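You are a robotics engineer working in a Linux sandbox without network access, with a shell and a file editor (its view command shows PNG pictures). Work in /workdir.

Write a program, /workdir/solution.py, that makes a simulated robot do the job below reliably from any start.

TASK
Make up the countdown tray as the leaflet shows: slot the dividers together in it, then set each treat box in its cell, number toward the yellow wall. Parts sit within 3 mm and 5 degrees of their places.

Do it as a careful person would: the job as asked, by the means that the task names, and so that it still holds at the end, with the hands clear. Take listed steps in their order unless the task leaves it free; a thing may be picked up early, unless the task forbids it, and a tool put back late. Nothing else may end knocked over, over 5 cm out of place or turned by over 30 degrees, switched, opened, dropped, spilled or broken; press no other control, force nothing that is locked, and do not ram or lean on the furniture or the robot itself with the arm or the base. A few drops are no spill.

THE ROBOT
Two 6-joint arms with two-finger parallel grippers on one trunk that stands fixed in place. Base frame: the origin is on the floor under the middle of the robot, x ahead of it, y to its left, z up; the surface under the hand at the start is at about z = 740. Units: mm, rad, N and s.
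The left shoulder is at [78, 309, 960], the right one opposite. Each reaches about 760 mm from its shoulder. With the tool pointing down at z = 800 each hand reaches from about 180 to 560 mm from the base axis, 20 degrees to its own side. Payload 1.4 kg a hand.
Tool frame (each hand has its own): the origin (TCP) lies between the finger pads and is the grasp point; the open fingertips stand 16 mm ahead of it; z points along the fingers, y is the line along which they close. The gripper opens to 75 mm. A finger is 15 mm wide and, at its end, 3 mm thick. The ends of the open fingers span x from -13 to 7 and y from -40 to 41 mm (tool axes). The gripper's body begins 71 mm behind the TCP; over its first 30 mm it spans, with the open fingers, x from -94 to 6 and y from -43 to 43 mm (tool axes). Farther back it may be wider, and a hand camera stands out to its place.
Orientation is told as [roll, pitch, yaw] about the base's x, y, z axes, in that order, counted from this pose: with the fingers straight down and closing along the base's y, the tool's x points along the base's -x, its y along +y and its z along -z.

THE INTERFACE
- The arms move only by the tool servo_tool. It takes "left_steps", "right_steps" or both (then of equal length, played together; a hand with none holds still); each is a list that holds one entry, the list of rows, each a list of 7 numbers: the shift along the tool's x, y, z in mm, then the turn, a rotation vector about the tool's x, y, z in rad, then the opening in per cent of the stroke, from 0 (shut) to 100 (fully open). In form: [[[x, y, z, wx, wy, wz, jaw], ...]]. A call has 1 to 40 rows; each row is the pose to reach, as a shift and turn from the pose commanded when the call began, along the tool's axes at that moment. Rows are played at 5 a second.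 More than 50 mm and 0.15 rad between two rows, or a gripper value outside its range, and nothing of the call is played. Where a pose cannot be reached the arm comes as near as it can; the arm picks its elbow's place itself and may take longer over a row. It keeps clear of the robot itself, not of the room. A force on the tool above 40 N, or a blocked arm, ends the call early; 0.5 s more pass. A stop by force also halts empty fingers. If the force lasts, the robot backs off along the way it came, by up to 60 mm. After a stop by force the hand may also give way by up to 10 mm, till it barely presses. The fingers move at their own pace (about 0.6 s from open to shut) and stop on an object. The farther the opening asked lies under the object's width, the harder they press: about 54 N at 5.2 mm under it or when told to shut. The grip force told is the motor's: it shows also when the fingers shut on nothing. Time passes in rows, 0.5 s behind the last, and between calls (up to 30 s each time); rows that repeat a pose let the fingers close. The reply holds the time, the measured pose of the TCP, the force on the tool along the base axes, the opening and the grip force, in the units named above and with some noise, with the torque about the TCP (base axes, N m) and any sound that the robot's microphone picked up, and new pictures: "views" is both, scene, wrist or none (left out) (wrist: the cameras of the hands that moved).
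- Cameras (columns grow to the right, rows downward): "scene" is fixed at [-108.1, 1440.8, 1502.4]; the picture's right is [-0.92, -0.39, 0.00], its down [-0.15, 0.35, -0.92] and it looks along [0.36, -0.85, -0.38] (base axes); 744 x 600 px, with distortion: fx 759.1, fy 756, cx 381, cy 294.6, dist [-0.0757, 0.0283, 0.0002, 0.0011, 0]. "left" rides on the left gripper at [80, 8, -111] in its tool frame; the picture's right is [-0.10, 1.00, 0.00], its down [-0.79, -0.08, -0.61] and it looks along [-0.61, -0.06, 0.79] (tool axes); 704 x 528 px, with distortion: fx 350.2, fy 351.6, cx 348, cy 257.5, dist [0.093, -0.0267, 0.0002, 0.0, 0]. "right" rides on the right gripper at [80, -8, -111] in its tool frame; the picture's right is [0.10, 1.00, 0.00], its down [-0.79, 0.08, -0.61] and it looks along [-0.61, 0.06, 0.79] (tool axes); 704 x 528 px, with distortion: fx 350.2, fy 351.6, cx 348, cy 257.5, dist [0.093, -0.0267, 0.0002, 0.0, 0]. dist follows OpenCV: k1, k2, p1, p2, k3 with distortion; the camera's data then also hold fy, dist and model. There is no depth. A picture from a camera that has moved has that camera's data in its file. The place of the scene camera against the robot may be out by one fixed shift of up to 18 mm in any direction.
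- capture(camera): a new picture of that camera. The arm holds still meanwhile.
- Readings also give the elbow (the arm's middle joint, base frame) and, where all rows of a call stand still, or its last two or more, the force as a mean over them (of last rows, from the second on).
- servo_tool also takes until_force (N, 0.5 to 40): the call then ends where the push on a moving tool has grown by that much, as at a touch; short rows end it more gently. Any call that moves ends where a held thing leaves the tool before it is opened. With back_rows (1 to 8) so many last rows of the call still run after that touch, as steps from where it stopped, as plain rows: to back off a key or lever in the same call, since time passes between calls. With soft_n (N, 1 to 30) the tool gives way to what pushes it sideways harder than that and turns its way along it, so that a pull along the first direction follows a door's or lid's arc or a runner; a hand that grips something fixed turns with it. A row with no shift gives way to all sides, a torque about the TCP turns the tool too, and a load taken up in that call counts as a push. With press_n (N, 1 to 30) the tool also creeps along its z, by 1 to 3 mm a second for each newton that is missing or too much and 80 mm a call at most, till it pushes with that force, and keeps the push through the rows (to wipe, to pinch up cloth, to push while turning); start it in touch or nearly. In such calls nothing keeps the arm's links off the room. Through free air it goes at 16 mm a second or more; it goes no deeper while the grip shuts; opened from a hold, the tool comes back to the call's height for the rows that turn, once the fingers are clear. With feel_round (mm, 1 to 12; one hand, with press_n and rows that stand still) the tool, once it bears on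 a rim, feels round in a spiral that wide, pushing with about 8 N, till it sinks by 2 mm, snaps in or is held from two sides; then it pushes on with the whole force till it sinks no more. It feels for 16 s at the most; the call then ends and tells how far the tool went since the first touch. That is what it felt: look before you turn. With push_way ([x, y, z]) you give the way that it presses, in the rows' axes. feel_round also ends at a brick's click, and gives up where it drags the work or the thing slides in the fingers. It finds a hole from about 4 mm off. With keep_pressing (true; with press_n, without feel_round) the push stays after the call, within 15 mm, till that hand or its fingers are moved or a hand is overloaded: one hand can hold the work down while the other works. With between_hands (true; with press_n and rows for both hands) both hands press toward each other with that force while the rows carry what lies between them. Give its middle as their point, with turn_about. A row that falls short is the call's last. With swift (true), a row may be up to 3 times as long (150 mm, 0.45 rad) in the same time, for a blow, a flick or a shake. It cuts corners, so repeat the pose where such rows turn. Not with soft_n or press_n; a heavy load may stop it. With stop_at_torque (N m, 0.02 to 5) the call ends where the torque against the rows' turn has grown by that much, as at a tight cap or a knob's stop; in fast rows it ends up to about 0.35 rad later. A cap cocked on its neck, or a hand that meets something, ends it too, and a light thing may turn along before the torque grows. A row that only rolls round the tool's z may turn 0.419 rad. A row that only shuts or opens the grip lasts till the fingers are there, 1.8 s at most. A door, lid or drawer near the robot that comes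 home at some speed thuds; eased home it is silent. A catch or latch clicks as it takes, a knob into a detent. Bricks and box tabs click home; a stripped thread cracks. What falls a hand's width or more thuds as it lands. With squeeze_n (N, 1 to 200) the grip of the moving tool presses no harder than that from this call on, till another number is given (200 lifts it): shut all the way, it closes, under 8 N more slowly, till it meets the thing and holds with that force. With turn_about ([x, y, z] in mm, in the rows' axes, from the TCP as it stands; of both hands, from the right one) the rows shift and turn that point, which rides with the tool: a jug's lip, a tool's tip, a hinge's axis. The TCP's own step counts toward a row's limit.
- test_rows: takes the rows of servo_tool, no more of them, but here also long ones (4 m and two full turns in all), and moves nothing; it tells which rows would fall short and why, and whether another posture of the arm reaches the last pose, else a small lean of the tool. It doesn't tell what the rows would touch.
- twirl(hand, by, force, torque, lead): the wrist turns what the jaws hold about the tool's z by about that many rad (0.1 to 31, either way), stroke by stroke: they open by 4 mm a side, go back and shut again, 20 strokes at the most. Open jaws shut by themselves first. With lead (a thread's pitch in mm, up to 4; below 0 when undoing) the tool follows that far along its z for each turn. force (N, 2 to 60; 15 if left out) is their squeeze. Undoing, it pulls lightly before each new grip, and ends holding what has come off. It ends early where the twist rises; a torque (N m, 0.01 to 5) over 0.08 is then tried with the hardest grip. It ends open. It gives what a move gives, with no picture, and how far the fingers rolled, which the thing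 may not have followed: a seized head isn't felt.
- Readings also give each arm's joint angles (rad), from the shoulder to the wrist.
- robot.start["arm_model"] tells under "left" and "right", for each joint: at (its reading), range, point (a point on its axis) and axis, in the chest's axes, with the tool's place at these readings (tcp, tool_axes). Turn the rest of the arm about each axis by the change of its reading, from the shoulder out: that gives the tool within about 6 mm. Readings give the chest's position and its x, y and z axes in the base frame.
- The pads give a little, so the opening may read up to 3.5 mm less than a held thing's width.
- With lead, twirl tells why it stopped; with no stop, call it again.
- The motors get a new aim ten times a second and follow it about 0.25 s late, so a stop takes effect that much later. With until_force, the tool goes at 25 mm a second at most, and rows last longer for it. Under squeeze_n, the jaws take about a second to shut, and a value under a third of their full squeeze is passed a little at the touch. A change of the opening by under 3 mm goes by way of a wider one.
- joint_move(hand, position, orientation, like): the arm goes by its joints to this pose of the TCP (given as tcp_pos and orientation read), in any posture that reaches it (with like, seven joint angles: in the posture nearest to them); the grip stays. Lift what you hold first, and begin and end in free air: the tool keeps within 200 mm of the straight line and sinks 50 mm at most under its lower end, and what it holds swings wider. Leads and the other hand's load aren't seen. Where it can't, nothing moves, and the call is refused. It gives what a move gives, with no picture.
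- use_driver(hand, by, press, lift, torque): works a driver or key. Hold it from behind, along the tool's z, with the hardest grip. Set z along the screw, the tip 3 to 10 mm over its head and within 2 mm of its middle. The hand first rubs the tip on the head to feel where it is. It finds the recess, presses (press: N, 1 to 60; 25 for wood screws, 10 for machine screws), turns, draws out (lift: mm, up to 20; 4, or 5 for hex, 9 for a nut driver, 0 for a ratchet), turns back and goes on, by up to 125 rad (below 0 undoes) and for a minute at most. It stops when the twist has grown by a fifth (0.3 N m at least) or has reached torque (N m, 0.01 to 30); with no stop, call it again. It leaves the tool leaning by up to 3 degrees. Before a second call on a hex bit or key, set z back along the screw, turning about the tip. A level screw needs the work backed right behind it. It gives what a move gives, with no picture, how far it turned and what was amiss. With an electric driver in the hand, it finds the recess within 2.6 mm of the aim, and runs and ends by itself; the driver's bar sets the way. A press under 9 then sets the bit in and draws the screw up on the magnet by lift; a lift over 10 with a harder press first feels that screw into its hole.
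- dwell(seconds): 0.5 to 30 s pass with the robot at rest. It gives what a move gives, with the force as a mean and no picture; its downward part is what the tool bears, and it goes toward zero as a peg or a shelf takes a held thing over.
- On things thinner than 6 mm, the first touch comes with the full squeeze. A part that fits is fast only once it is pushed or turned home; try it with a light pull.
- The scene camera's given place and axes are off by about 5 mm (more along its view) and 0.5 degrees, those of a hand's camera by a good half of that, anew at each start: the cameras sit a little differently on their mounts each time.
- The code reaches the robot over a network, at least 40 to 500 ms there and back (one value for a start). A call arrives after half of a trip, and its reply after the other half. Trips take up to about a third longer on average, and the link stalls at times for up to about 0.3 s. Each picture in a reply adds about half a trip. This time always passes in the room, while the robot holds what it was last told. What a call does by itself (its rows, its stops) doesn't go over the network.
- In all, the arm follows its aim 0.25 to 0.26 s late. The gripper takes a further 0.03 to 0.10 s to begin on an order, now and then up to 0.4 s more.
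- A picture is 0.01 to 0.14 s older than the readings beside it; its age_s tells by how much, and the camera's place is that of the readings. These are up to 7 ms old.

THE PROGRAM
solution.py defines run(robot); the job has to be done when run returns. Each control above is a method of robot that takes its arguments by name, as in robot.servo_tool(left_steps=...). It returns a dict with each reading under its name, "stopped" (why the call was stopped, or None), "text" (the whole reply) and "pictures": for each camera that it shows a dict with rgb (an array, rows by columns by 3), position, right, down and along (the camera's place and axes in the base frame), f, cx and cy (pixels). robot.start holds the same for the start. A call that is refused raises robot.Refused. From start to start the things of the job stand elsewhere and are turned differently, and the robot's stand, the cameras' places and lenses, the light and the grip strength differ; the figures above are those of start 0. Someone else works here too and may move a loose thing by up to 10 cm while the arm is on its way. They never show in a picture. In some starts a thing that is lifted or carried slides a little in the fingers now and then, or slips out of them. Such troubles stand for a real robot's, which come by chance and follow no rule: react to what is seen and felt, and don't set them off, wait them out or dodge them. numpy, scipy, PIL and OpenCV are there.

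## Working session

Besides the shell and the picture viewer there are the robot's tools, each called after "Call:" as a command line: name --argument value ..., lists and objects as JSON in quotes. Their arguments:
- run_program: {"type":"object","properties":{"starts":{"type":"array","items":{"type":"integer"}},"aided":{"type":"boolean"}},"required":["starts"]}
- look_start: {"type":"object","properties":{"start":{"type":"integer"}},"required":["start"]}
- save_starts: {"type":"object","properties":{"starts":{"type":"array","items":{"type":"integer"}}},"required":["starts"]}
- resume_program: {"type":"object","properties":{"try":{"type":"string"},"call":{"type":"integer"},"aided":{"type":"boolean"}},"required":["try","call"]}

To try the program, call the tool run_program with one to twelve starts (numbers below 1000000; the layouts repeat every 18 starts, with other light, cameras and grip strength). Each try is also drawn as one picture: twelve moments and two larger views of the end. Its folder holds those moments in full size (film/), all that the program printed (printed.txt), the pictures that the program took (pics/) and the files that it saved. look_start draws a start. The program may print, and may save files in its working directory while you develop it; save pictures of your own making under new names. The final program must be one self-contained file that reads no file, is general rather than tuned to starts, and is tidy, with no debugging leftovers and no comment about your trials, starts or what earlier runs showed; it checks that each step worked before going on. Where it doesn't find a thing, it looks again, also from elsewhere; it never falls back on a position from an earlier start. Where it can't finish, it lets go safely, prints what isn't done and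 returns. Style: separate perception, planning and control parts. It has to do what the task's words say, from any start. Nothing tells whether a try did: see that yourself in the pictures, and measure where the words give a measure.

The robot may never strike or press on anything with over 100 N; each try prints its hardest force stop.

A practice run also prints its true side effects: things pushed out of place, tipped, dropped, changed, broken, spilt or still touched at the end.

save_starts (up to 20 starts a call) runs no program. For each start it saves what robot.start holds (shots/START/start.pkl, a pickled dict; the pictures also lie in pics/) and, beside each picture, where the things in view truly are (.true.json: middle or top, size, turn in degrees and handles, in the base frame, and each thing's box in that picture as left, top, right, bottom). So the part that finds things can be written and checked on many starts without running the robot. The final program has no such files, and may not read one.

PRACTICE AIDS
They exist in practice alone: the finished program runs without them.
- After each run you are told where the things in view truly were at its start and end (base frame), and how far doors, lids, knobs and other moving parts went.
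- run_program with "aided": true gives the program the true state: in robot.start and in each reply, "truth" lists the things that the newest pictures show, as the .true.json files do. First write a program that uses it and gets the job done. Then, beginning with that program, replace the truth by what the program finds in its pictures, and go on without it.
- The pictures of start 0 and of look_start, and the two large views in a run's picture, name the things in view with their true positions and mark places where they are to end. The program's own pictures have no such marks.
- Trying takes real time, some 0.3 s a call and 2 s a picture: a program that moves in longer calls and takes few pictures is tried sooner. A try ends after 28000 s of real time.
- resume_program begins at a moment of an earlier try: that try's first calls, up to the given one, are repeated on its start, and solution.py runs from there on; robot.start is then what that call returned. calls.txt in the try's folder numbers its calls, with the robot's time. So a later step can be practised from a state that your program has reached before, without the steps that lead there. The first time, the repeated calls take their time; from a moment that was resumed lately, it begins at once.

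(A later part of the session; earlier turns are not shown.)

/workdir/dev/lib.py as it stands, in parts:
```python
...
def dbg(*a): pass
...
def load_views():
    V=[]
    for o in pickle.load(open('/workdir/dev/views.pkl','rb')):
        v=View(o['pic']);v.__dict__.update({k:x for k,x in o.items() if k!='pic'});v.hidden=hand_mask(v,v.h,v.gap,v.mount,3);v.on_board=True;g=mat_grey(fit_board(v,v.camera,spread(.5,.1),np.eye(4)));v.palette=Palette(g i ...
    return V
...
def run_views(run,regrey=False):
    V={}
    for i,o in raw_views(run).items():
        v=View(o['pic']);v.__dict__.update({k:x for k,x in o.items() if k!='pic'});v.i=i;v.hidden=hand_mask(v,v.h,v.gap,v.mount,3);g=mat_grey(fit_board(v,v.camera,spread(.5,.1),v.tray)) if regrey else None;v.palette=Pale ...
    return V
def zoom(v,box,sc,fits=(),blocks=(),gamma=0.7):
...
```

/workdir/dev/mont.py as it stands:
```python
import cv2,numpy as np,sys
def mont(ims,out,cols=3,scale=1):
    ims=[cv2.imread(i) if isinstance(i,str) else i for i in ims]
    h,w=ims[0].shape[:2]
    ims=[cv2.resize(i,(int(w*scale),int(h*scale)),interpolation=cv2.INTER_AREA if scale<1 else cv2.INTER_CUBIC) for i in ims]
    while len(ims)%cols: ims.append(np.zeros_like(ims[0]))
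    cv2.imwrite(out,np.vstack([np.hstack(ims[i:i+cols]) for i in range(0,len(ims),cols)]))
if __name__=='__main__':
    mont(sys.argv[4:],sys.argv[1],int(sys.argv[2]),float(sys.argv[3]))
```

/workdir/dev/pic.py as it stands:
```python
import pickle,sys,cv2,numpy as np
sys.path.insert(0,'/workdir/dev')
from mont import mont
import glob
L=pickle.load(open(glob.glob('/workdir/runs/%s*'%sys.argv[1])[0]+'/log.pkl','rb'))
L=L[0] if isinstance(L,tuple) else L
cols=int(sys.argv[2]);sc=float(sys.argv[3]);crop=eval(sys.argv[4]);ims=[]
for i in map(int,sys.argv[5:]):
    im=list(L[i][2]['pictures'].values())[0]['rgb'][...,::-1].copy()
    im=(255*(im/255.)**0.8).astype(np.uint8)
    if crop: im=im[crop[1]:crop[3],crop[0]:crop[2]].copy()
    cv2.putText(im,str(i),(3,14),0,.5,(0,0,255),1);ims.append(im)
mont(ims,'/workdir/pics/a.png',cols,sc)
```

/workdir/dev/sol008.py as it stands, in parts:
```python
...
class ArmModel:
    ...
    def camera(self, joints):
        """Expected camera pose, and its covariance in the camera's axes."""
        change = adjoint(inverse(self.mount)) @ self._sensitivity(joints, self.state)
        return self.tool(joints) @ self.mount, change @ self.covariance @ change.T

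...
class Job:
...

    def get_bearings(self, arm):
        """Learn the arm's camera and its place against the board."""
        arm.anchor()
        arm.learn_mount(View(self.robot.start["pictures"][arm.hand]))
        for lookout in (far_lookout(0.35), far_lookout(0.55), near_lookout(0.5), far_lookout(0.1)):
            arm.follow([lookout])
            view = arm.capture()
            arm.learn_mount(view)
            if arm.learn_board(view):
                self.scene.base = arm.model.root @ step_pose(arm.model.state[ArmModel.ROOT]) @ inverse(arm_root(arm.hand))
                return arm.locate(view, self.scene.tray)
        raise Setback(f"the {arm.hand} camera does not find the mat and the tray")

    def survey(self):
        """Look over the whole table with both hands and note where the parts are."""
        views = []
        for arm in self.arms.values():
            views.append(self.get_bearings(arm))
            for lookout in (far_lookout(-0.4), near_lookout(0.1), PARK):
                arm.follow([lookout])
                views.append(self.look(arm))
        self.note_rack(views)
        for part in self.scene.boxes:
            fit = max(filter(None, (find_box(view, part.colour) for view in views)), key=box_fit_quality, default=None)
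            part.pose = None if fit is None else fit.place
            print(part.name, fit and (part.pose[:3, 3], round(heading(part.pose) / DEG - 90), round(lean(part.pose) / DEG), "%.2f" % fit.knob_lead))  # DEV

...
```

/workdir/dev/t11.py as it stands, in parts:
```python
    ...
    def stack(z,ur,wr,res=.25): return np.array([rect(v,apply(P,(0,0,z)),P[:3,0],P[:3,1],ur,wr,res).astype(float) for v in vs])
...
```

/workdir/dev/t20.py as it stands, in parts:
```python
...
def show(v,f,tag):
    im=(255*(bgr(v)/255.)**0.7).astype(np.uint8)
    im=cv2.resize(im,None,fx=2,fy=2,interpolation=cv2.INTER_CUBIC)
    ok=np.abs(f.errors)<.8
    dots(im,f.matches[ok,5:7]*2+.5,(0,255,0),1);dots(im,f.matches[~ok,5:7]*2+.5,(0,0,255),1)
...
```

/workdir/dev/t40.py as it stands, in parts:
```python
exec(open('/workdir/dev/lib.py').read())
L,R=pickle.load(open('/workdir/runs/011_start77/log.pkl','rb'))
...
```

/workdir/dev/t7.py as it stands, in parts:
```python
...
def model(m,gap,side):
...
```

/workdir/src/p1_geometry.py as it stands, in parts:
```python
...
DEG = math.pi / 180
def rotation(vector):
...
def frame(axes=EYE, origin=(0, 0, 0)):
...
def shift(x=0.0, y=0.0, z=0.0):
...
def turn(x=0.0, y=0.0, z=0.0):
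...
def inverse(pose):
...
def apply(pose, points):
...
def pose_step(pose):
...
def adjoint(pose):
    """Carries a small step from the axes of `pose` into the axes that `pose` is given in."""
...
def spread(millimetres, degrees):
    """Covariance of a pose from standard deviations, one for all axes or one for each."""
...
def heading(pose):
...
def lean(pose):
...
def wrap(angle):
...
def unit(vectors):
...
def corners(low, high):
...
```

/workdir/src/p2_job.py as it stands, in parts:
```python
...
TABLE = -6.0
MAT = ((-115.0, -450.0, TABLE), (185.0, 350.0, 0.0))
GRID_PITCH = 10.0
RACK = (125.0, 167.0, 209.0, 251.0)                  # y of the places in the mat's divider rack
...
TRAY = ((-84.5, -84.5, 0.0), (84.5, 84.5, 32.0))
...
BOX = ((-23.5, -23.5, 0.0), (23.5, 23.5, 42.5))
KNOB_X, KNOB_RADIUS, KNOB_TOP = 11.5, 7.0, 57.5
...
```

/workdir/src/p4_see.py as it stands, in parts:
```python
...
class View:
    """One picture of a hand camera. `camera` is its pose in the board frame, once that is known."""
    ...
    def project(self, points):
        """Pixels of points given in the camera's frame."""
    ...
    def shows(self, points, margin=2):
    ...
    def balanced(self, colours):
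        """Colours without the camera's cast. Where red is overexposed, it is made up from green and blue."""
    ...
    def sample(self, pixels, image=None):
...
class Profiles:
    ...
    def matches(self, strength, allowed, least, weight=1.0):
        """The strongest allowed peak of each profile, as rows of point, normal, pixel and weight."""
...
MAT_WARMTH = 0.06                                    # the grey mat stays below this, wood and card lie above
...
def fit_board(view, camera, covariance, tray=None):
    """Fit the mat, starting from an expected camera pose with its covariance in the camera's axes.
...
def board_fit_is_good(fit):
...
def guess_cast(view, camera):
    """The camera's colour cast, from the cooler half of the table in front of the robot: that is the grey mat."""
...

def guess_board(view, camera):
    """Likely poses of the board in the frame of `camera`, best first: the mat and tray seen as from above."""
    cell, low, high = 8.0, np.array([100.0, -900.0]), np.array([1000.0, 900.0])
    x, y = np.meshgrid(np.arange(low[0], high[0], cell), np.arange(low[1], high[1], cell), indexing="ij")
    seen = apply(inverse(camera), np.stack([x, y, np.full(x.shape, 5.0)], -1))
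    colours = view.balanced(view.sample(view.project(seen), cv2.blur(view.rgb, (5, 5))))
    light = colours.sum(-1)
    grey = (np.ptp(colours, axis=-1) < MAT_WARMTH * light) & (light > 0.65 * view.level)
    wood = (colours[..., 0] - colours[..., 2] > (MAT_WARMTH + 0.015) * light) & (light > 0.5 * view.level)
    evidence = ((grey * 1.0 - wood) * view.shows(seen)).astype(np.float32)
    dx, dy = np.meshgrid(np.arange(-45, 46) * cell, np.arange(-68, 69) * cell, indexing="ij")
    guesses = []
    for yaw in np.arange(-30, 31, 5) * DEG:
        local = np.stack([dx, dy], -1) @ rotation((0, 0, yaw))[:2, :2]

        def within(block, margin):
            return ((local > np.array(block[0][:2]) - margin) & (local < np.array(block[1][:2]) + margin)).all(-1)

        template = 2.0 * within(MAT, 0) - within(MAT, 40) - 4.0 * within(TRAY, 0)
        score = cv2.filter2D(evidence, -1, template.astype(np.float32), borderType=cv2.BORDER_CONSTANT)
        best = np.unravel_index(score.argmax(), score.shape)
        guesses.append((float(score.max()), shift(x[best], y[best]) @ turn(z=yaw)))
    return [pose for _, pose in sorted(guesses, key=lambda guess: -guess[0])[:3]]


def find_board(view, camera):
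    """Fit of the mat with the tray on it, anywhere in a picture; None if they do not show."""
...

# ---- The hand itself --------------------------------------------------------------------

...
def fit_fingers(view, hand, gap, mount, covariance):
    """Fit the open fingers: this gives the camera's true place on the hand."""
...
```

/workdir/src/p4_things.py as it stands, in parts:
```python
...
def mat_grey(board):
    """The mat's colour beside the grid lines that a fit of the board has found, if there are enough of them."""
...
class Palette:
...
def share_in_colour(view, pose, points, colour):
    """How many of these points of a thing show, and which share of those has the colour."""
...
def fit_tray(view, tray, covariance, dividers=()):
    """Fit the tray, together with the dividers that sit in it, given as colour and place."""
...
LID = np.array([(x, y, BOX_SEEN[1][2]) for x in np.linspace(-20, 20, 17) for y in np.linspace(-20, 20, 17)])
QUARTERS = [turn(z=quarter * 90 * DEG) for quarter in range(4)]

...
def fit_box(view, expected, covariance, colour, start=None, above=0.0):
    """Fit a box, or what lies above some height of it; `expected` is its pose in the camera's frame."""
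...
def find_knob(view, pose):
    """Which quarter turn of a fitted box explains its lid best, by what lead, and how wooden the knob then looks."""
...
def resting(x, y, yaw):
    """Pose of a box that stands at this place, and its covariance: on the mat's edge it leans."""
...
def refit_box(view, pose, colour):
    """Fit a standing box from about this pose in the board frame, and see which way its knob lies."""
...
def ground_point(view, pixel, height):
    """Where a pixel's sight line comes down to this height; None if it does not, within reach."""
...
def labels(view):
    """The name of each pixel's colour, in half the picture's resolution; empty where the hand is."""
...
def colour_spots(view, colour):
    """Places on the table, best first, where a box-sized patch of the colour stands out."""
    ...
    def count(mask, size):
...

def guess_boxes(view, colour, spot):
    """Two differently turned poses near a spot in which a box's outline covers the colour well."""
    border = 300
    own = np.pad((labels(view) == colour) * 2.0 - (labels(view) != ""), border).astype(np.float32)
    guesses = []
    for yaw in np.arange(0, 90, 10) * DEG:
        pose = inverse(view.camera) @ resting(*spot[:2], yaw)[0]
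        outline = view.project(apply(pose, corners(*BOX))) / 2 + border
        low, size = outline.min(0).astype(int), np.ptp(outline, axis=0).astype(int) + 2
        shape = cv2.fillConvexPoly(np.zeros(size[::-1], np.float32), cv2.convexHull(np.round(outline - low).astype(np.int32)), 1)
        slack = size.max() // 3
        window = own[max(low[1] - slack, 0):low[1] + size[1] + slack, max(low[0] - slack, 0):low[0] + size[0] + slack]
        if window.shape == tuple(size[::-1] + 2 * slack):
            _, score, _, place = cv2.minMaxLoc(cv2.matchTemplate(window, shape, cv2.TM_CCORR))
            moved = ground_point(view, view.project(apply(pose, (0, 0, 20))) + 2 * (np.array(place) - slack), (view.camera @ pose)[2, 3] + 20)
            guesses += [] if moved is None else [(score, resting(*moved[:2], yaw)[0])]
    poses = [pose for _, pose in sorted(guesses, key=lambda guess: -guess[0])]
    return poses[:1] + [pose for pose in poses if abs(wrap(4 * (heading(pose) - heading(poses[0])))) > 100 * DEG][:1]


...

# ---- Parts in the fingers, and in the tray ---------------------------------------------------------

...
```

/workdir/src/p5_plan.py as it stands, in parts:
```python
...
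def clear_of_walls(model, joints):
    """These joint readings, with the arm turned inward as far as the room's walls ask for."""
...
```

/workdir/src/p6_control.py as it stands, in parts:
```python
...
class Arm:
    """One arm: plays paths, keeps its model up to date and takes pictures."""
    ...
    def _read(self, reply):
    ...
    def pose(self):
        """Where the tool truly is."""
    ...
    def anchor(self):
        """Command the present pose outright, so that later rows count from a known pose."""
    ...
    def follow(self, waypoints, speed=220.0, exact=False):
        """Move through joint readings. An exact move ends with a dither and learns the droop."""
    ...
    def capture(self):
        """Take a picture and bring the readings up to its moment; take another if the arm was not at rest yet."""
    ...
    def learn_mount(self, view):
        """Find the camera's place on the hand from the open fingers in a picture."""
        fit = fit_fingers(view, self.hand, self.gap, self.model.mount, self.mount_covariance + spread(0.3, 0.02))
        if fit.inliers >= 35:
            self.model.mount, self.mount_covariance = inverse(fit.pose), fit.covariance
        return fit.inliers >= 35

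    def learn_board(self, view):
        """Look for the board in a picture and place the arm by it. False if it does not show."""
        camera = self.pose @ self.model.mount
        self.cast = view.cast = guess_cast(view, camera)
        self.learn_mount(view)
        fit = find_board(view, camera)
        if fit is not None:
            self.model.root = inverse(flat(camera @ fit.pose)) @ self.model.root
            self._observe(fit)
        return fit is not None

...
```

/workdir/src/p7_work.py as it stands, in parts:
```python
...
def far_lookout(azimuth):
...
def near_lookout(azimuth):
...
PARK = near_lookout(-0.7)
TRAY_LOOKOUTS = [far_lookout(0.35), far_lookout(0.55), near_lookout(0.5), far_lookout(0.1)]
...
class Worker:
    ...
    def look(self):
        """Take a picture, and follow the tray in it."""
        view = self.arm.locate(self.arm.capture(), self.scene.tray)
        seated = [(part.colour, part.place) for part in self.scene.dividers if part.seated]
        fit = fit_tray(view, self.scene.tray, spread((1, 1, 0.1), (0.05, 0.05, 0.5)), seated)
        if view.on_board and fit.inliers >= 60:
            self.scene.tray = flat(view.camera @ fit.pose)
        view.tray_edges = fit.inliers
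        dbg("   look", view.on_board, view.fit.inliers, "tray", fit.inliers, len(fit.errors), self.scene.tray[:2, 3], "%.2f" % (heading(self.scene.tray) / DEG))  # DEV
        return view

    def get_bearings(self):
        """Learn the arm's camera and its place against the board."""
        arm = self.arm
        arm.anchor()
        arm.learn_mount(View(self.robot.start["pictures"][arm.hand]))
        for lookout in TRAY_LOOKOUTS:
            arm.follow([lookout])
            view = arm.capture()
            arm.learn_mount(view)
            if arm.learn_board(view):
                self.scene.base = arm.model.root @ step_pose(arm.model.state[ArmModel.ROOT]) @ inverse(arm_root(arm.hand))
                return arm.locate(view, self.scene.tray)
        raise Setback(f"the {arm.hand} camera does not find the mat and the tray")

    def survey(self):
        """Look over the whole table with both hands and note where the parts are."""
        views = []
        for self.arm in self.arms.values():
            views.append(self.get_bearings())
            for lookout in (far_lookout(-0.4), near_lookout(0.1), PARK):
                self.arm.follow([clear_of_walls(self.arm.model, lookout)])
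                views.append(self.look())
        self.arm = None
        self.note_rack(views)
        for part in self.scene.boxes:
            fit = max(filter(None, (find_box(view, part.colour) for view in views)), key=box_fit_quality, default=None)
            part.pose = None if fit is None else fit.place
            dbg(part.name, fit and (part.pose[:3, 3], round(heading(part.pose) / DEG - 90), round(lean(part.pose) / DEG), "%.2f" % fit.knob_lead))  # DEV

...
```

```bash
cd /workdir; python - <<'EOF'
def sub(f,a,b):
    s=open(f).read();assert s.count(a)==1,(f,a,s.count(a));open(f,'w').write(s.replace(a,b))
sub('src/p6_control.py','''        self.cast = view.cast = guess_cast(view, camera)
        self.learn_mount(view)
''','')
sub('src/p6_control.py','''fit.covariance
        return fit.inliers >= 35
''','''fit.covariance
        dbg("mount", fit.inliers)  # DEV
''')
sub('src/p7_work.py','''    def get_bearings(self):
        """Learn the arm's camera and its place against the board."""
        arm = self.arm
        arm.anchor()
        arm.learn_mount(View(self.robot.start["pictures"][arm.hand]))
        for lookout in TRAY_LOOKOUTS:
            arm.follow([lookout])
            view = arm.capture()
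            arm.learn_mount(view)
''','''    def get_bearings(self, arm):
        """Learn an arm's camera and its place against the board."""
        arm.anchor()
        for lookout in TRAY_LOOKOUTS:
            arm.follow([lookout])
            view = arm.capture()
            arm.cast = view.cast = guess_cast(view, arm.pose @ arm.model.mount)
            if lookout is TRAY_LOOKOUTS[0]:
                arm.learn_mount(View(self.robot.start["pictures"][arm.hand], arm.cast))
            arm.learn_mount(view)
''')
sub('src/p7_work.py','''        for self.arm in self.arms.values():
            views.append(self.get_bearings())
            for lookout in (far_lookout(-0.4), near_lookout(0.1), PARK):
                self.arm.follow([clear_of_walls(self.arm.model, lookout)])
                views.append(self.look())
        self.arm = None
''','''        for arm in self.arms.values():
            views.append(self.get_bearings(arm))
            self.arm = arm
            for lookout in (far_lookout(-0.4), near_lookout(0.1), PARK):
                arm.follow([clear_of_walls(arm.model, lookout)])
                views.append(self.look())
            self.arm = None
''')
sub('src/p7_work.py','''        if view.on_board and fit.inliers >= 60:
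''','''        if view.on_board and fit.inliers < 60:
            pushed = fit_tray(view, self.scene.tray, spread((12, 12, 0.1), (0.05, 0.05, 6)), seated)
            fit = pushed if pushed.inliers >= 60 and pushed.share > 0.7 else fit
        if view.on_board and fit.inliers >= 60:
''')
s=open('dev/lib.py').read()
s=s.replace("v=View(o['pic']);","v=View(o['pic'],o['grey']/o['grey'].sum());")
open('dev/lib.py','w').write(s)
EOF
cat > dev/t41.py <<'EOF'
exec(open('/workdir/dev/lib.py').read())
# first lookout of each arm in each run, with made-up casts and gains
import time
class Rb:
    def __init__(s,L): s.start=L[0][2]
gains=[(1,1,1),(1.12,1,.88),(.85,1,1.15),(1.25,1.2,1.1),(.6,.6,.6),(1,1.08,1)]
for d in sorted(glob.glob('runs/01[01]*')):
    L,R=pickle.load(open(d+'/log.pkl','rb'));o=d[-2:]
    for h in ('right','left'):
        I=[i for i,e in enumerate(L) if e[0]=='capture' and e[1]['camera']==h]
        if not I: continue
        i=I[0];o+=' | '+h[0]
        for g in gains:
            a=Arm(Rb(L),h);a._read(L[i-1][2]);p=dict(L[i][2]['pictures'][h]);p['rgb']=np.clip(p['rgb']*np.array(g),0,255)
            v=View(p,a.cast);v.cast=guess_cast(v,a.pose@a.model.mount)
            ff=fit_fingers(v,h,a.gap,a.model.mount,a.mount_covariance+spread(.3,.02));a.learn_mount(v)
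            f=find_board(v,a.pose@a.model.mount)
            if f is None: o+=' NONE'
            else:
                m=mat_grey(f);e='' if m is None else '%+d'%round(1000*((v.cast[0]-v.cast[2])-(m[0]-m[2])/m.sum()))
                o+=' %d/%d'%(ff.inliers,((np.abs(f.errors)<.8)&(f.matches[:,2]>1)).sum())+(e if g==gains[0] else '')
    print(o,flush=True)
EOF
python dev/t41.py
```

```text
55 | r 56/119+0 55/119 56/119 57/119 55/119 56/119 | l 59/84-1 59/81 59/86 60/79 56/85 59/84
60 | r NONE NONE NONE NONE NONE NONE | l 61/118+0 61/118 61/118 61/118 61/118 61/118
61 | r 62/41-2 62/40 62/41 62/40 62/41 62/41 | l 60/89-4 60/88 61/89 61/89 58/89 60/89
62 | r 58/81-2 58/80 58/81 58/79 52/81 58/81 | l 58/83-3 58/83 58/83 58/82 57/82 58/83
63 | r 58/81-2 58/81 58/81 59/82 55/80 58/81 | l 55/77-1 55/77 55/77 55/76 53/76 55/77
65 | r 48/77+0 50/76 47/77 50/76 47/77 48/77 | l 59/75-1 59/75 59/75 61/74 57/75 59/75
72 | r 58/39-1 58/37 58/40 58/39 57/39 58/40 | l 61/86-1 61/86 61/86 62/86 61/86 61/86
73 | r 56/39-10 56/39 56/118 56/39 55/40 56/39 | l 58/81-2 58/79 58/82 59/76 55/81 58/80
76 | r 62/95-5 62/95 62/95 62/94 59/95 62/95 | l 58/73-2 58/71 58/74 60/69 56/74 58/73
77 | r 58/47-2 57/46 58/47 58/45 57/44 58/47 | l 57/114-3 57/113 57/114 57/113 54/114 57/114
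78 | r NONE NONE NONE NONE NONE NONE
80 | r 57/81-2 57/81 57/82 57/80 56/80 57/81 | l 58/83-2 58/82 58/83 58/83 58/83 58/83
```

```bash
cd /workdir; cat > dev/t42.py <<'EOF'
exec(open('/workdir/dev/lib.py').read())
class Rb:
    def __init__(s,L): s.start=L[0][2]
ims=[]
for d in ('011_start73','011_start72','011_start78','010_start61'):
    L,R=pickle.load(open('runs/'+d+'/log.pkl','rb'));h='right';i=3
    a=Arm(Rb(L),h);a._read(L[i-1][2]);v=View(L[i][2]['pictures'][h],a.cast);v.cast=guess_cast(v,a.pose@a.model.mount);a.learn_mount(v)
    cam=a.pose@a.model.mount
    G=guess_board(v,cam);fits=[fit_board(v,inverse(g)@cam,spread(8,2)) for g in G]
    for g,f in zip(G,fits):
        B=cam@f.pose;print(d[-2:],g[:2,3],round(heading(g)/DEG),'->',B[:3,3],round(heading(B)/DEG,1),round(lean(B)/DEG,1),f.inliers,len(f.errors),((np.abs(f.errors)<.8)&(f.matches[:,2]>1)).sum())
    f=max(fits,key=lambda f:f.inliers)
    ims.append(zoom(v,(0,0,704,400),1,[f],[(f.pose,TRAY,(255,255,0)),(f.pose,MAT,(255,0,255))],1))
mont(ims,'pics/a.png',2,1)
EOF
python dev/t42.py
```

```text
73 [572. 316.] -20 -> [554.29 307.19 -21.88] -17.6 3.0 69 127 7
73 [556. 316.] -15 -> [536.26 305.36 -19.31] -12.8 2.7 95 157 11
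73 [604. 316.] -5 -> [597.08 287.76 -11.63] -3.5 0.8 131 171 39
72 [572.  84.] 0 -> [559.33  58.49  30.22] -2.1 5.4 1398 1490 39
72 [572.  84.] 5 -> [560.53  58.72  31.15] 0.5 2.5 326 607 27
72 [572.  68.] -5 -> [559.34  58.49  30.21] -2.1 5.4 1399 1491 39
78 [564. 276.] 0 -> [562.49 265.3   -7.92] -1.8 2.6 174 300 1
78 [572. 276.] -5 -> [566.63 253.51  -5.47] -3.2 5.4 316 438 1
78 [612. 276.] -10 -> [556.35 306.66  26.84] -2.3 2.7 414 518 1
61 [532.  84.] 0 -> [536.24  83.82  -3.33] -0.8 1.6 1433 1484 41
61 [524.  76.] 5 -> [536.23  83.81  -3.31] -0.8 1.6 1429 1482 41
61 [532.  84.] -5 -> [536.25  83.82  -3.34] -0.8 1.6 1431 1483 41
```

View /workdir/pics/a.png

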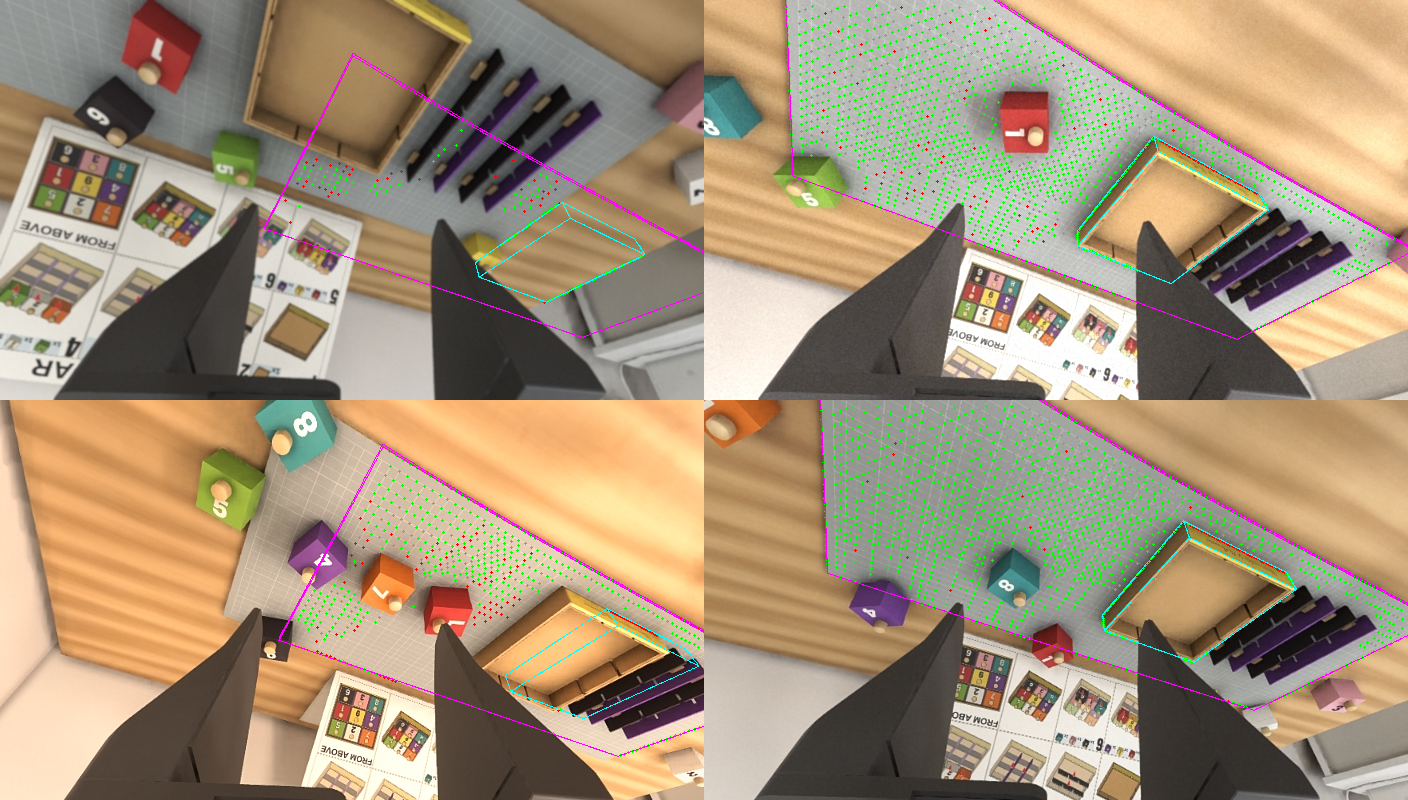

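```bash
cd /workdir; python - <<'EOF'
s=open('src/p4_see.py').read();i=s.index('def guess_board');j=s.index('# ---- The hand itself')
s=s[:i]+'''def board_template(cell, yaw):
    """The table from above, centred on the tray: positive where it is grey, negative where it is wood or card."""
    x, y = np.meshgrid(np.arange(-400, 401, cell), np.arange(-700, 701, cell), indexing="ij")
    local = np.stack([x, y], -1) @ rotation((0, 0, yaw))[:2, :2]

    def within(block, margin=0):
        return ((local > np.array(block[0][:2]) - margin) & (local < np.array(block[1][:2]) + margin)).all(-1)

    zones = (within(TRAY), within(TRAY, 20), within(MAT), within(LEAFLET), within(TABLE_TOP))
    return np.select(zones, (-3, 0, 1, 0, -1), 0).astype(np.float32)


def guess_board(view, camera):
    """Likely camera poses in the board frame, best first. The arm's readings may be some degrees off in tilt."""
    cell, blurred = 10.0, cv2.blur(view.rgb, (5, 5))
    x, y = np.meshgrid(np.arange(0, 1101, cell), np.arange(-1100, 1101, cell), indexing="ij")
    templates = {yaw: board_template(cell, yaw) for yaw in np.arange(-12, 13, 4) * DEG}
    guesses = []
    for roll, pitch in itertools.product(np.arange(-6, 7, 2) * DEG, repeat=2):
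        tilted = frame(rotation((roll, pitch, 0)) @ camera[:3, :3], camera[:3, 3])
        seen = apply(inverse(tilted), np.stack([x, y, np.zeros(x.shape)], -1))
        colours = view.balanced(view.sample(view.project(seen), blurred))
        light = colours.sum(-1)
        grey = (np.ptp(colours, axis=-1) < MAT_WARMTH * light) & (light > 0.5 * view.level)
        wood = (colours[..., 0] - colours[..., 2] > (MAT_WARMTH + 0.015) * light) & (light > 0.4 * view.level)
        area = (seen[..., 2] / np.linalg.norm(seen, axis=-1) > 0.5) * (camera[2, 3] / np.linalg.norm(seen, axis=-1)) ** 3
        evidence = ((grey * 1.0 - wood) * view.shows(seen) * area).astype(np.float32)
        scores = np.array([cv2.matchTemplate(evidence, template, cv2.TM_CCORR) for template in templates.values()])
        yaw, row, column = np.unravel_index(scores.argmax(), scores.shape)
        board = shift(x[row, column] + 400, y[row, column] + 700) @ turn(z=list(templates)[yaw])
        guesses.append((scores.max() - 2e3 * (roll ** 2 + pitch ** 2), inverse(board) @ tilted))
    return [pose for _, pose in sorted(guesses, key=lambda guess: -guess[0])[:8]]


def find_board(view, camera):
    """Fit of the mat with the tray on it, anywhere in a picture; None if they do not show."""
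    fits = []
    for guess in guess_board(view, camera):
        fit = fit_board(view, inverse(fit_board(view, guess, spread(8, 2)).pose), spread(2, 0.5))
        found = fit.matches[np.abs(fit.errors) < 0.8]
        on_border = (np.isin(found[:, 0], np.array(MAT)[:, 0]) | np.isin(found[:, 1], np.array(MAT)[:, 1])).sum()
        on_tray = (found[:, 2] > 1).sum()
        fit.counts = (fit.inliers, len(fit.errors), on_border, on_tray)  # DEV
        if board_fit_is_good(fit) and fit.inliers >= 300 and on_border >= 30 and on_tray >= 30:
            fits.append((fit.inliers + 5 * (on_border + on_tray), fit))
    return max(fits, key=lambda scored: scored[0], default=(0, None))[1]


'''+s[j:]
open('src/p4_see.py','w').write(s)
s=open('src/p2_job.py').read()
s=s.replace("GRID_PITCH = 10.0","TABLE_TOP = ((-375.0, -675.0, -100.0), (425.0, 575.0, TABLE))\nLEAFLET = ((190.0, -330.0, TABLE), (425.0, 250.0, 270.0))\nGRID_PITCH = 10.0")
open('src/p2_job.py','w').write(s)
EOF
cat > dev/t43.py <<'EOF'
exec(open('/workdir/dev/lib.py').read())
import time
class Rb:
    def __init__(s,L): s.start=L[0][2]
for d in sorted(glob.glob('runs/01[01]*'))+sorted(glob.glob('runs/009*')):
    L,R=pickle.load(open(d+'/log.pkl','rb'));o=d[-2:]
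    for h in ('right','left'):
        I=[i for i,e in enumerate(L) if e[0]=='capture' and e[1]['camera']==h and i not in R and i<22]
        for i in I:
            a=Arm(Rb(L),h);a._read(L[i-1][2]);v=View(L[i][2]['pictures'][h],a.cast);v.cast=guess_cast(v,a.pose@a.model.mount);a.learn_mount(v)
            cam=a.pose@a.model.mount;t0=time.time();f=find_board(v,cam);t=time.time()-t0
            if f is None: o+=' | %s%d NONE'%(h[0],i);continue
            g=inverse(guess_board(v,cam)[0])
            B=cam@f.pose;o+=' | %s%d %s %s l%.0f g%.0f'%(h[0],i,tuple(map(int,f.counts)),B[:3,3].round(),lean(B)/DEG,np.linalg.norm((g-f.pose)[:3,3]))
    print(o,'%.1fs'%t,flush=True)
EOF
python dev/t43.py
```

```text
55 | r3 (888, 912, 111, 119) [ 468. -153.   -1.] l2 g7 | l12 (881, 900, 143, 84) [ 504. -156.   12.] l2 g17 1.7s
60 | r3 NONE | r5 (977, 1021, 192, 42) [544. 219.  40.] l5 g7 | l14 (1026, 1065, 145, 118) [528. 209.   4.] l2 g14 1.7s
61 | r3 (1431, 1482, 168, 41) [536.  84.  -3.] l2 g12 | l12 (1207, 1312, 152, 89) [531.  65.  17.] l4 g3 1.8s
62 | r3 (1194, 1257, 172, 81) [524. -15.  -5.] l2 g7 | l12 (898, 973, 136, 83) [519.   3.  -6.] l2 g4 1.8s
63 | r3 (1238, 1312, 173, 81) [527.  -8.   2.] l1 g8 | l12 (1032, 1087, 166, 77) [532.  -9.   8.] l2 g4 1.8s
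65 | r3 (1332, 1411, 156, 77) [557.  -5.  19.] l4 g6 | l12 (1052, 1116, 163, 75) [543.  -4.  11.] l3 g8 1.8s
72 | r3 (1405, 1494, 181, 39) [559.  58.  30.] l5 g7 | l12 (1159, 1208, 172, 86) [535.  47.   6.] l1 g4 1.8s
73 | r3 (798, 813, 108, 117) [ 467. -156.   -1.] l2 g7 | l12 (932, 953, 141, 80) [ 501. -157.   13.] l2 g15 1.8s
76 | r3 (1172, 1255, 142, 95) [488. -44.  13.] l3 g2 | l12 (1213, 1254, 142, 72) [491. -65.  15.] l4 g13 1.9s
77 | r3 (1005, 1105, 162, 47) [495. 160.   8.] l2 g14 | l12 (1094, 1164, 170, 114) [552. 143.  19.] l5 g11 1.8s
78 | r3 (950, 955, 158, 30) [547. 216.  41.] l5 g6 | r5 (1050, 1052, 193, 44) [543. 220.  39.] l5 g6 | r7 NONE | r9 (844, 847, 122, 45) [555. 209.  42.] l5 g13 1.6s
80 | r3 (1422, 1474, 176, 81) [522. -14.  -6.] l2 g3 | l12 (952, 1007, 148, 83) [520.   1.  -5.] l2 g5 2.0s
56 | r3 (1270, 1335, 169, 73) [542.  -5.  12.] l2 g7 | l12 (1025, 1095, 171, 70) [528.  -3.   1.] l1 g7 2.0s
66 | r3 (1086, 1154, 148, 68) [479.  34.  -3.] l2 g17 | l12 (1211, 1263, 145, 77) [486.  34.  11.] l2 g5 1.9s
```

```bash
cd /workdir; python - <<'EOF'
def sub(f,a,b):
    s=open(f).read();assert s.count(a)==1,(f,a,s.count(a));open(f,'w').write(s.replace(a,b))
sub('src/p4_see.py','''        on_border = (np.isin(found[:, 0], np.array(MAT)[:, 0]) | np.isin(found[:, 1], np.array(MAT)[:, 1])).sum()
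        on_tray = (found[:, 2] > 1).sum()
        fit.counts = (fit.inliers, len(fit.errors), on_border, on_tray)  # DEV
        if board_fit_is_good(fit) and fit.inliers >= 300 and on_border >= 30 and on_tray >= 30:
            fits.append((fit.inliers + 5 * (on_border + on_tray), fit))
''','''        on_sides, on_ends = (np.isin(found[:, axis], np.array(MAT)[:, axis]).sum() for axis in (0, 1))
        on_tray = (found[:, 2] > 1).sum()
        fit.counts = (fit.inliers, len(fit.errors), on_sides, on_ends, on_tray)  # DEV
        if board_fit_is_good(fit) and fit.inliers >= 300 and on_sides >= 30 and on_ends + on_tray >= 40:
            fits.append((fit.inliers + 5 * (on_sides + on_ends + on_tray), fit))
''')
EOF
python dev/t43.py | cut -c1-200 | sed -n '1,4p;8p;11p'; awk '$1>=232 && $1<=262' runs/011_start80/debug.txt | cut -c1-120; python dev/pic.py 011_start80 3 0.66 None 237 245 247 249 251 253
```

```text
55 | r3 (888, 912, 81, 30, 119) [ 468. -153.   -1.] l2 g7 | l12 (881, 900, 97, 46, 84) [ 504. -156.   12.] l2 g17 1.8s
60 | r3 (873, 911, 109, 42, 27) [548. 216.  41.] l5 g6 | r5 (977, 1021, 153, 39, 42) [544. 219.  40.] l5 g7 | l14 (1026, 1065, 121, 24, 118) [528. 209.   4.] l2 g14 1.5s
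61 | r3 (1431, 1482, 115, 53, 41) [536.  84.  -3.] l2 g12 | l12 (1207, 1312, 105, 47, 89) [531.  65.  17.] l4 g3 1.8s
62 | r3 (1194, 1257, 129, 43, 81) [524. -15.  -5.] l2 g7 | l12 (898, 973, 95, 41, 83) [519.   3.  -6.] l2 g4 1.8s
73 | r3 (798, 813, 78, 30, 117) [ 467. -156.   -1.] l2 g7 | l12 (932, 953, 95, 46, 80) [ 501. -157.   13.] l2 g15 1.7s
78 | r3 (950, 955, 114, 44, 30) [547. 216.  41.] l5 g6 | r5 (1050, 1052, 154, 39, 44) [543. 220.  39.] l5 g6 | r7 NONE | r9 (844, 847, 99, 23, 45) [555. 209.  42.] l5 g13 1.7s
 232    look True 849 tray 119 136 [-0.42  2.13] -0.63
 232    seated pink shown 1.00 sup 1.69 col 1.00 knob 1.00 [-0.46  0.3   0.79 -0.42  0.02 -0.48]
 232 teal treat box
 232   plan right 3.8 pitch 40 [-162.25   74.35]
 235    look True 119 tray 0 0 [-0.42  2.13] -0.63
 235    box shown 1.00 sup 1.21 col 0.86 knob 1.00 lead 2.28 [-0.32 -0.11 -0.1   0.05  0.03  0.05]
 236       approach [1.24 0.8  3.75]
 237       approach [ 0.24 -1.49 -1.64]
 238       approach [-1.13  0.32 -1.87]
 239    gap 13.3
 240    CALL stopped in row 13 (right hand): the held thing left the tool; the commanded pose is now the measured one []
 241 SETBACK the right arm stopped short: stopped in row 13 (right hand): the held thing left the tool; the commanded po
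 241 teal treat box
 244 SEARCH teal treat box [  12.05 -267.33    0.  ]
 246    look True 1364 tray 104 107 [-0.22  2.33] -0.68
 248    look True 1457 tray 162 186 [-0.34  2.2 ] -0.56
 250    look True 1239 tray 0 0 [-0.34  2.2 ] -0.56
 252    look True 833 tray 194 215 [-0.5   2.07] -0.57
 254    look True 1421 tray 226 229 [-0.36  2.16] -0.62
 256    look True 1151 tray 76 76 [-0.36  2.57] -0.65
 258    look True 380 tray 0 0 [-0.36  2.57] -0.65
 260    look True 424 tray 0 0 [-0.36  2.57] -0.65
 262    look True 670 tray 142 144 [-0.52  2.45] -0.60Traceback (most recent call last):
  File "/workdir/dev/pic.py", line 9, in <module>
    im=list(L[i][2]['pictures'].values())[0]['rgb'][...,::-1].copy()
       ~~~~~~~~~~~~~~~~~~~~~~~~~~~~~~~~~~^^^
IndexError: list index out of range
```

```bash
cd /workdir; python dev/pic.py 011_start80 3 0.66 "(0,0,704,400)" 246 248 250 252 254 256
```

```text
(no output)
```

View /workdir/pics/a.png

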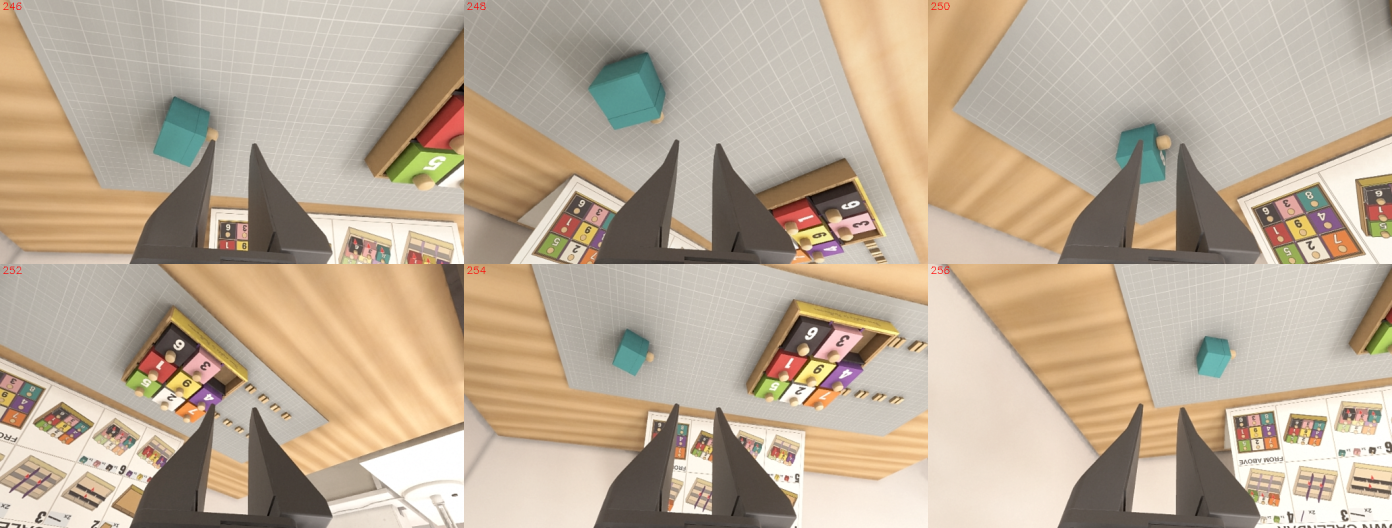

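```bash
cd /workdir; python - <<'EOF'
def sub(f,a,b):
    s=open(f).read();assert s.count(a)==1,(f,a,s.count(a));open(f,'w').write(s.replace(a,b))
f='src/p4_things.py'
s=open(f).read();i=s.index('def guess_boxes');j=s.index('# ---- Parts in the fingers')
s=s[:i]+'''def slide_onto_colour(view, colour, poses):
    """These poses of a box, each shifted at its height to where its outline covers the colour best; the best come first."""
    border, scored = 300, []
    own = np.pad((labels(view) == colour) * 2.0 - (labels(view) != ""), border).astype(np.float32)
    for pose in poses:
        outline = view.project(apply(inverse(view.camera) @ pose, corners(*BOX))) / 2 + border
        low, size = outline.min(0).astype(int), np.minimum(np.ptp(outline, axis=0).astype(int) + 2, border)
        shape = cv2.fillConvexPoly(np.zeros(size[::-1], np.float32), cv2.convexHull(np.round(outline - low).astype(np.int32)), 1)
        slack, middle = size.max() // 3, (pose @ MIDDLE)[:3, 3]
        window = own[max(low[1] - slack, 0):low[1] + size[1] + slack, max(low[0] - slack, 0):low[0] + size[0] + slack]
        if window.shape == tuple(size[::-1] + 2 * slack):
            _, score, _, place = cv2.minMaxLoc(cv2.matchTemplate(window, shape, cv2.TM_CCORR))
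            moved = ground_point(view, view.project(apply(inverse(view.camera), middle)) + 2 * (np.array(place) - slack), middle[2])
            scored += [] if moved is None else [(score, shift(*(moved - middle)) @ pose)]
    return [pose for _, pose in sorted(scored, key=lambda entry: -entry[0])]


def find_box(view, colour):
    """The best fit of a box of this colour that stands upright anywhere in the picture, or None."""
    fits = []
    for spot in colour_spots(view, colour):
        poses = slide_onto_colour(view, colour, [resting(*spot[:2], yaw)[0] for yaw in np.arange(0, 90, 10) * DEG])
        unlike = [pose for pose in poses if abs(wrap(4 * (heading(pose) - heading(poses[0])))) > 100 * DEG]
        fits += [refit_box(view, pose, colour) for pose in poses[:1] + unlike[:1]]
    return max(filter(box_fit_is_good, fits), key=lambda fit: fit.support, default=None)


# ---- A box that has fallen ---------------------------------------------------------------------

ATTITUDES = [turn(z=yaw * DEG) @ turn(y=tilt * DEG) for tilt, period in ((0, 90), (15, 360), (30, 360), (45, 180)) for yaw in range(0, period, 15)]


def turned_over(pose, about_x=0.0, about_y=0.0):
    return pose @ MIDDLE @ turn(x=about_x) @ turn(y=about_y) @ inverse(MIDDLE)


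def stands(pose):
    """Whether a box at this pose stands on the table or the mat."""
    return lean(pose) < 12 * DEG and pose[2, 3] < 2.5


def refit_fallen_box(view, pose, colour, millimetres=4, degrees=5):
    """Fit a box that may lie or lean in any way, from about this pose in the board frame."""
    covariance = adjoint(MIDDLE) @ spread(millimetres, degrees) @ adjoint(MIDDLE).T
    fit = fit_box(view, inverse(view.camera) @ pose, covariance, colour)
    fit.place = view.camera @ fit.pose
    return fit


def fallen_fit_is_good(fit):
    lowest = apply(fit.place, corners(*BOX))[:, 2].min()
    return fit.shown > 0.6 and fit.support > 0.75 and fit.colour > 0.7 and TABLE - 6 < lowest < KNOB_TOP + 10


def find_lid(view, fit, colour):
    """Turn a fit so that it has its lid at the right end. False if the picture does not tell."""
    if inverse(fit.pose @ MIDDLE)[2, 3] < 0:
        fit.pose = turned_over(fit.pose, math.pi)
    way, lead, knob = find_knob(view, fit.pose)
    facing = unit(inverse(fit.pose)[:3, 3] - (0, 0, BOX[1][2]))[2]
    count, share = share_in_colour(view, fit.pose, LID, colour)
    has_knob, plain = knob > 0.3 and lead > 0.3 and share < 0.93, count > 0.8 * len(LID) and share > 0.95
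    fit.lid = (facing, knob, lead, count, share)  # DEV
    fit.pose = turned_over(fit.pose, math.pi) if plain else fit.pose @ way
    fit.place = view.camera @ fit.pose
    return facing > 0.3 and (has_knob or plain)


def find_fallen_box(view, colour):
    """The best fit of a box of this colour in any attitude, or None; `sure` tells whether its lid was made out."""
    fits = []
    for spot in colour_spots(view, colour):
        ray = (view.camera[:3, 3] - spot) / (view.camera[2, 3] - spot[2])
        poses = [shift(*(spot + rise * ray)) @ attitude @ inverse(MIDDLE) for rise in (0, 25, 50) for attitude in ATTITUDES]
        poses = slide_onto_colour(view, colour, poses)
        rough = [refit_fallen_box(view, pose, colour, 8, 8) for pose in poses[:3] + poses[3:30:3]]
        for best in sorted(rough, key=lambda fit: -fit.inliers)[:2]:
            for over in ((0, 0), (90 * DEG, 0), (0, 90 * DEG)):
                fit = refit_fallen_box(view, turned_over(best.place, *over), colour, 8, 5)
                fits.append(refit_fallen_box(view, fit.place, colour))
    fit = max(filter(fallen_fit_is_good, fits), key=lambda fit: fit.inliers, default=None)
    if fit is not None:
        rivals = [other.inliers for other in fits if abs(other.place[:3, 2] @ fit.place[:3, 2]) < 0.7]
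        fit.sure = find_lid(view, fit, colour) and max(rivals, default=0) < 0.95 * fit.inliers
        fit.rival = max(rivals, default=0)  # DEV
    return fit


'''+s[j:]
s=s.replace("QUARTERS = [","MIDDLE = shift(z=22)\nQUARTERS = [")
open(f,'w').write(s)
EOF
cat > dev/t44.py <<'EOF'
exec(open('/workdir/dev/lib.py').read())
import time
V=run_views('011_start80');ims=[]
for i in [i for i in V if 244<i<284]:
    v=V[i];t0=time.time();f=find_fallen_box(v,'teal')
    if f is None: continue
    print(i,(f.place@MIDDLE)[:3,3].round(1),'z',f.place[:3,2],'n',f.inliers,f.rival,'sh %.2f sup %.2f col %.2f'%(f.shown,f.support,f.colour),f.sure,np.array(f.lid),'%.1fs'%(time.time()-t0))
# upright boxes as a test
n=0
for run in ('011_start72','011_start73','010_start63'):
    V=run_views(run)
    for i,v in V.items():
        if v.caller=='reach_box' and n<60:
            for p in v.parts[4:]:
                if p['pose'] is not None and not p['seated']:
                    u=find_box(v,p['colour'])
                    if u is None or np.linalg.norm(u.pose[:3,3])>330: continue
                    f=find_fallen_box(v,p['colour']);n+=1
                    e=None if f is None else pose_step(inverse(u.place)@f.place)*[1,1,1,57,57,57]
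                    if f is None or not f.sure or np.abs(e).max()>4: print(run[-2:],i,p['colour'],'sup %.2f shown %.2f'%(u.support,u.shown),f and (e,f.inliers,f.rival,f.sure,np.array(f.lid)))
print(n)
EOF
python dev/t44.py | cut -c1-230
```

```text
246 [  44.3 -316.9   24.4] z [0.36 0.93 0.02] n 87 80 sh 1.00 sup 0.95 col 1.00 False [ -0.01   0.69   0.   289.     1.  ] 0.9s
248 [  44.3 -317.7   24.6] z [0.37 0.93 0.01] n 123 82 sh 1.00 sup 1.34 col 1.00 False [  0.26   0.09   0.1  289.     1.  ] 1.0s
250 [  44.1 -316.2   24.9] z [0.38 0.93 0.01] n 90 42 sh 0.83 sup 1.18 col 0.89 False [  0.2    0.97   1.13 289.     0.53] 0.8s
254 [  44.8 -316.4   24. ] z [0.35 0.94 0.04] n 104 76 sh 1.00 sup 1.13 col 0.97 False [  0.02   0.47   0.06 289.     1.  ] 0.7s
256 [  40.1 -318.5   29.6] z [0.36 0.93 0.02] n 115 81 sh 1.00 sup 1.25 col 1.00 False [  0.26   0.25   0.1  289.     1.  ] 0.7s
258 [  48.  -316.4   19.5] z [0.33 0.94 0.04] n 74 71 sh 0.62 sup 1.30 col 1.00 False [  0.44  -0.17   0.18 289.     1.  ] 0.6s
264 [  40.1 -317.3   27.8] z [-0.38 -0.93 -0.01] n 116 98 sh 1.00 sup 1.26 col 1.00 False [  0.16   0.21   0.03 289.     0.92] 0.7s
281 [  47.8 -319.2   22.1] z [0.38 0.92 0.03] n 109 75 sh 1.00 sup 1.18 col 1.00 True [  0.48   0.83   1.16 289.     0.44] 0.6s
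73 120 pink sup 1.02 shown 0.70 (array([-0.74,  0.85,  0.56,  0.15,  3.11, -3.77]), 61, 65, False, array([  0.58,   0.84,   2.46, 283.  ,   0.82]))
73 148 black sup 0.69 shown 0.52 None
73 220 teal sup 1.16 shown 0.95 None
63 123 red sup 1.43 shown 0.55 None
63 147 red sup 1.05 shown 1.00 (array([  0.19, -23.23,  18.86, -65.43,  64.65,  70.67]), 77, 102, False, array([  0.48,   0.04,   0.45, 289.  ,   1.  ]))
39
```

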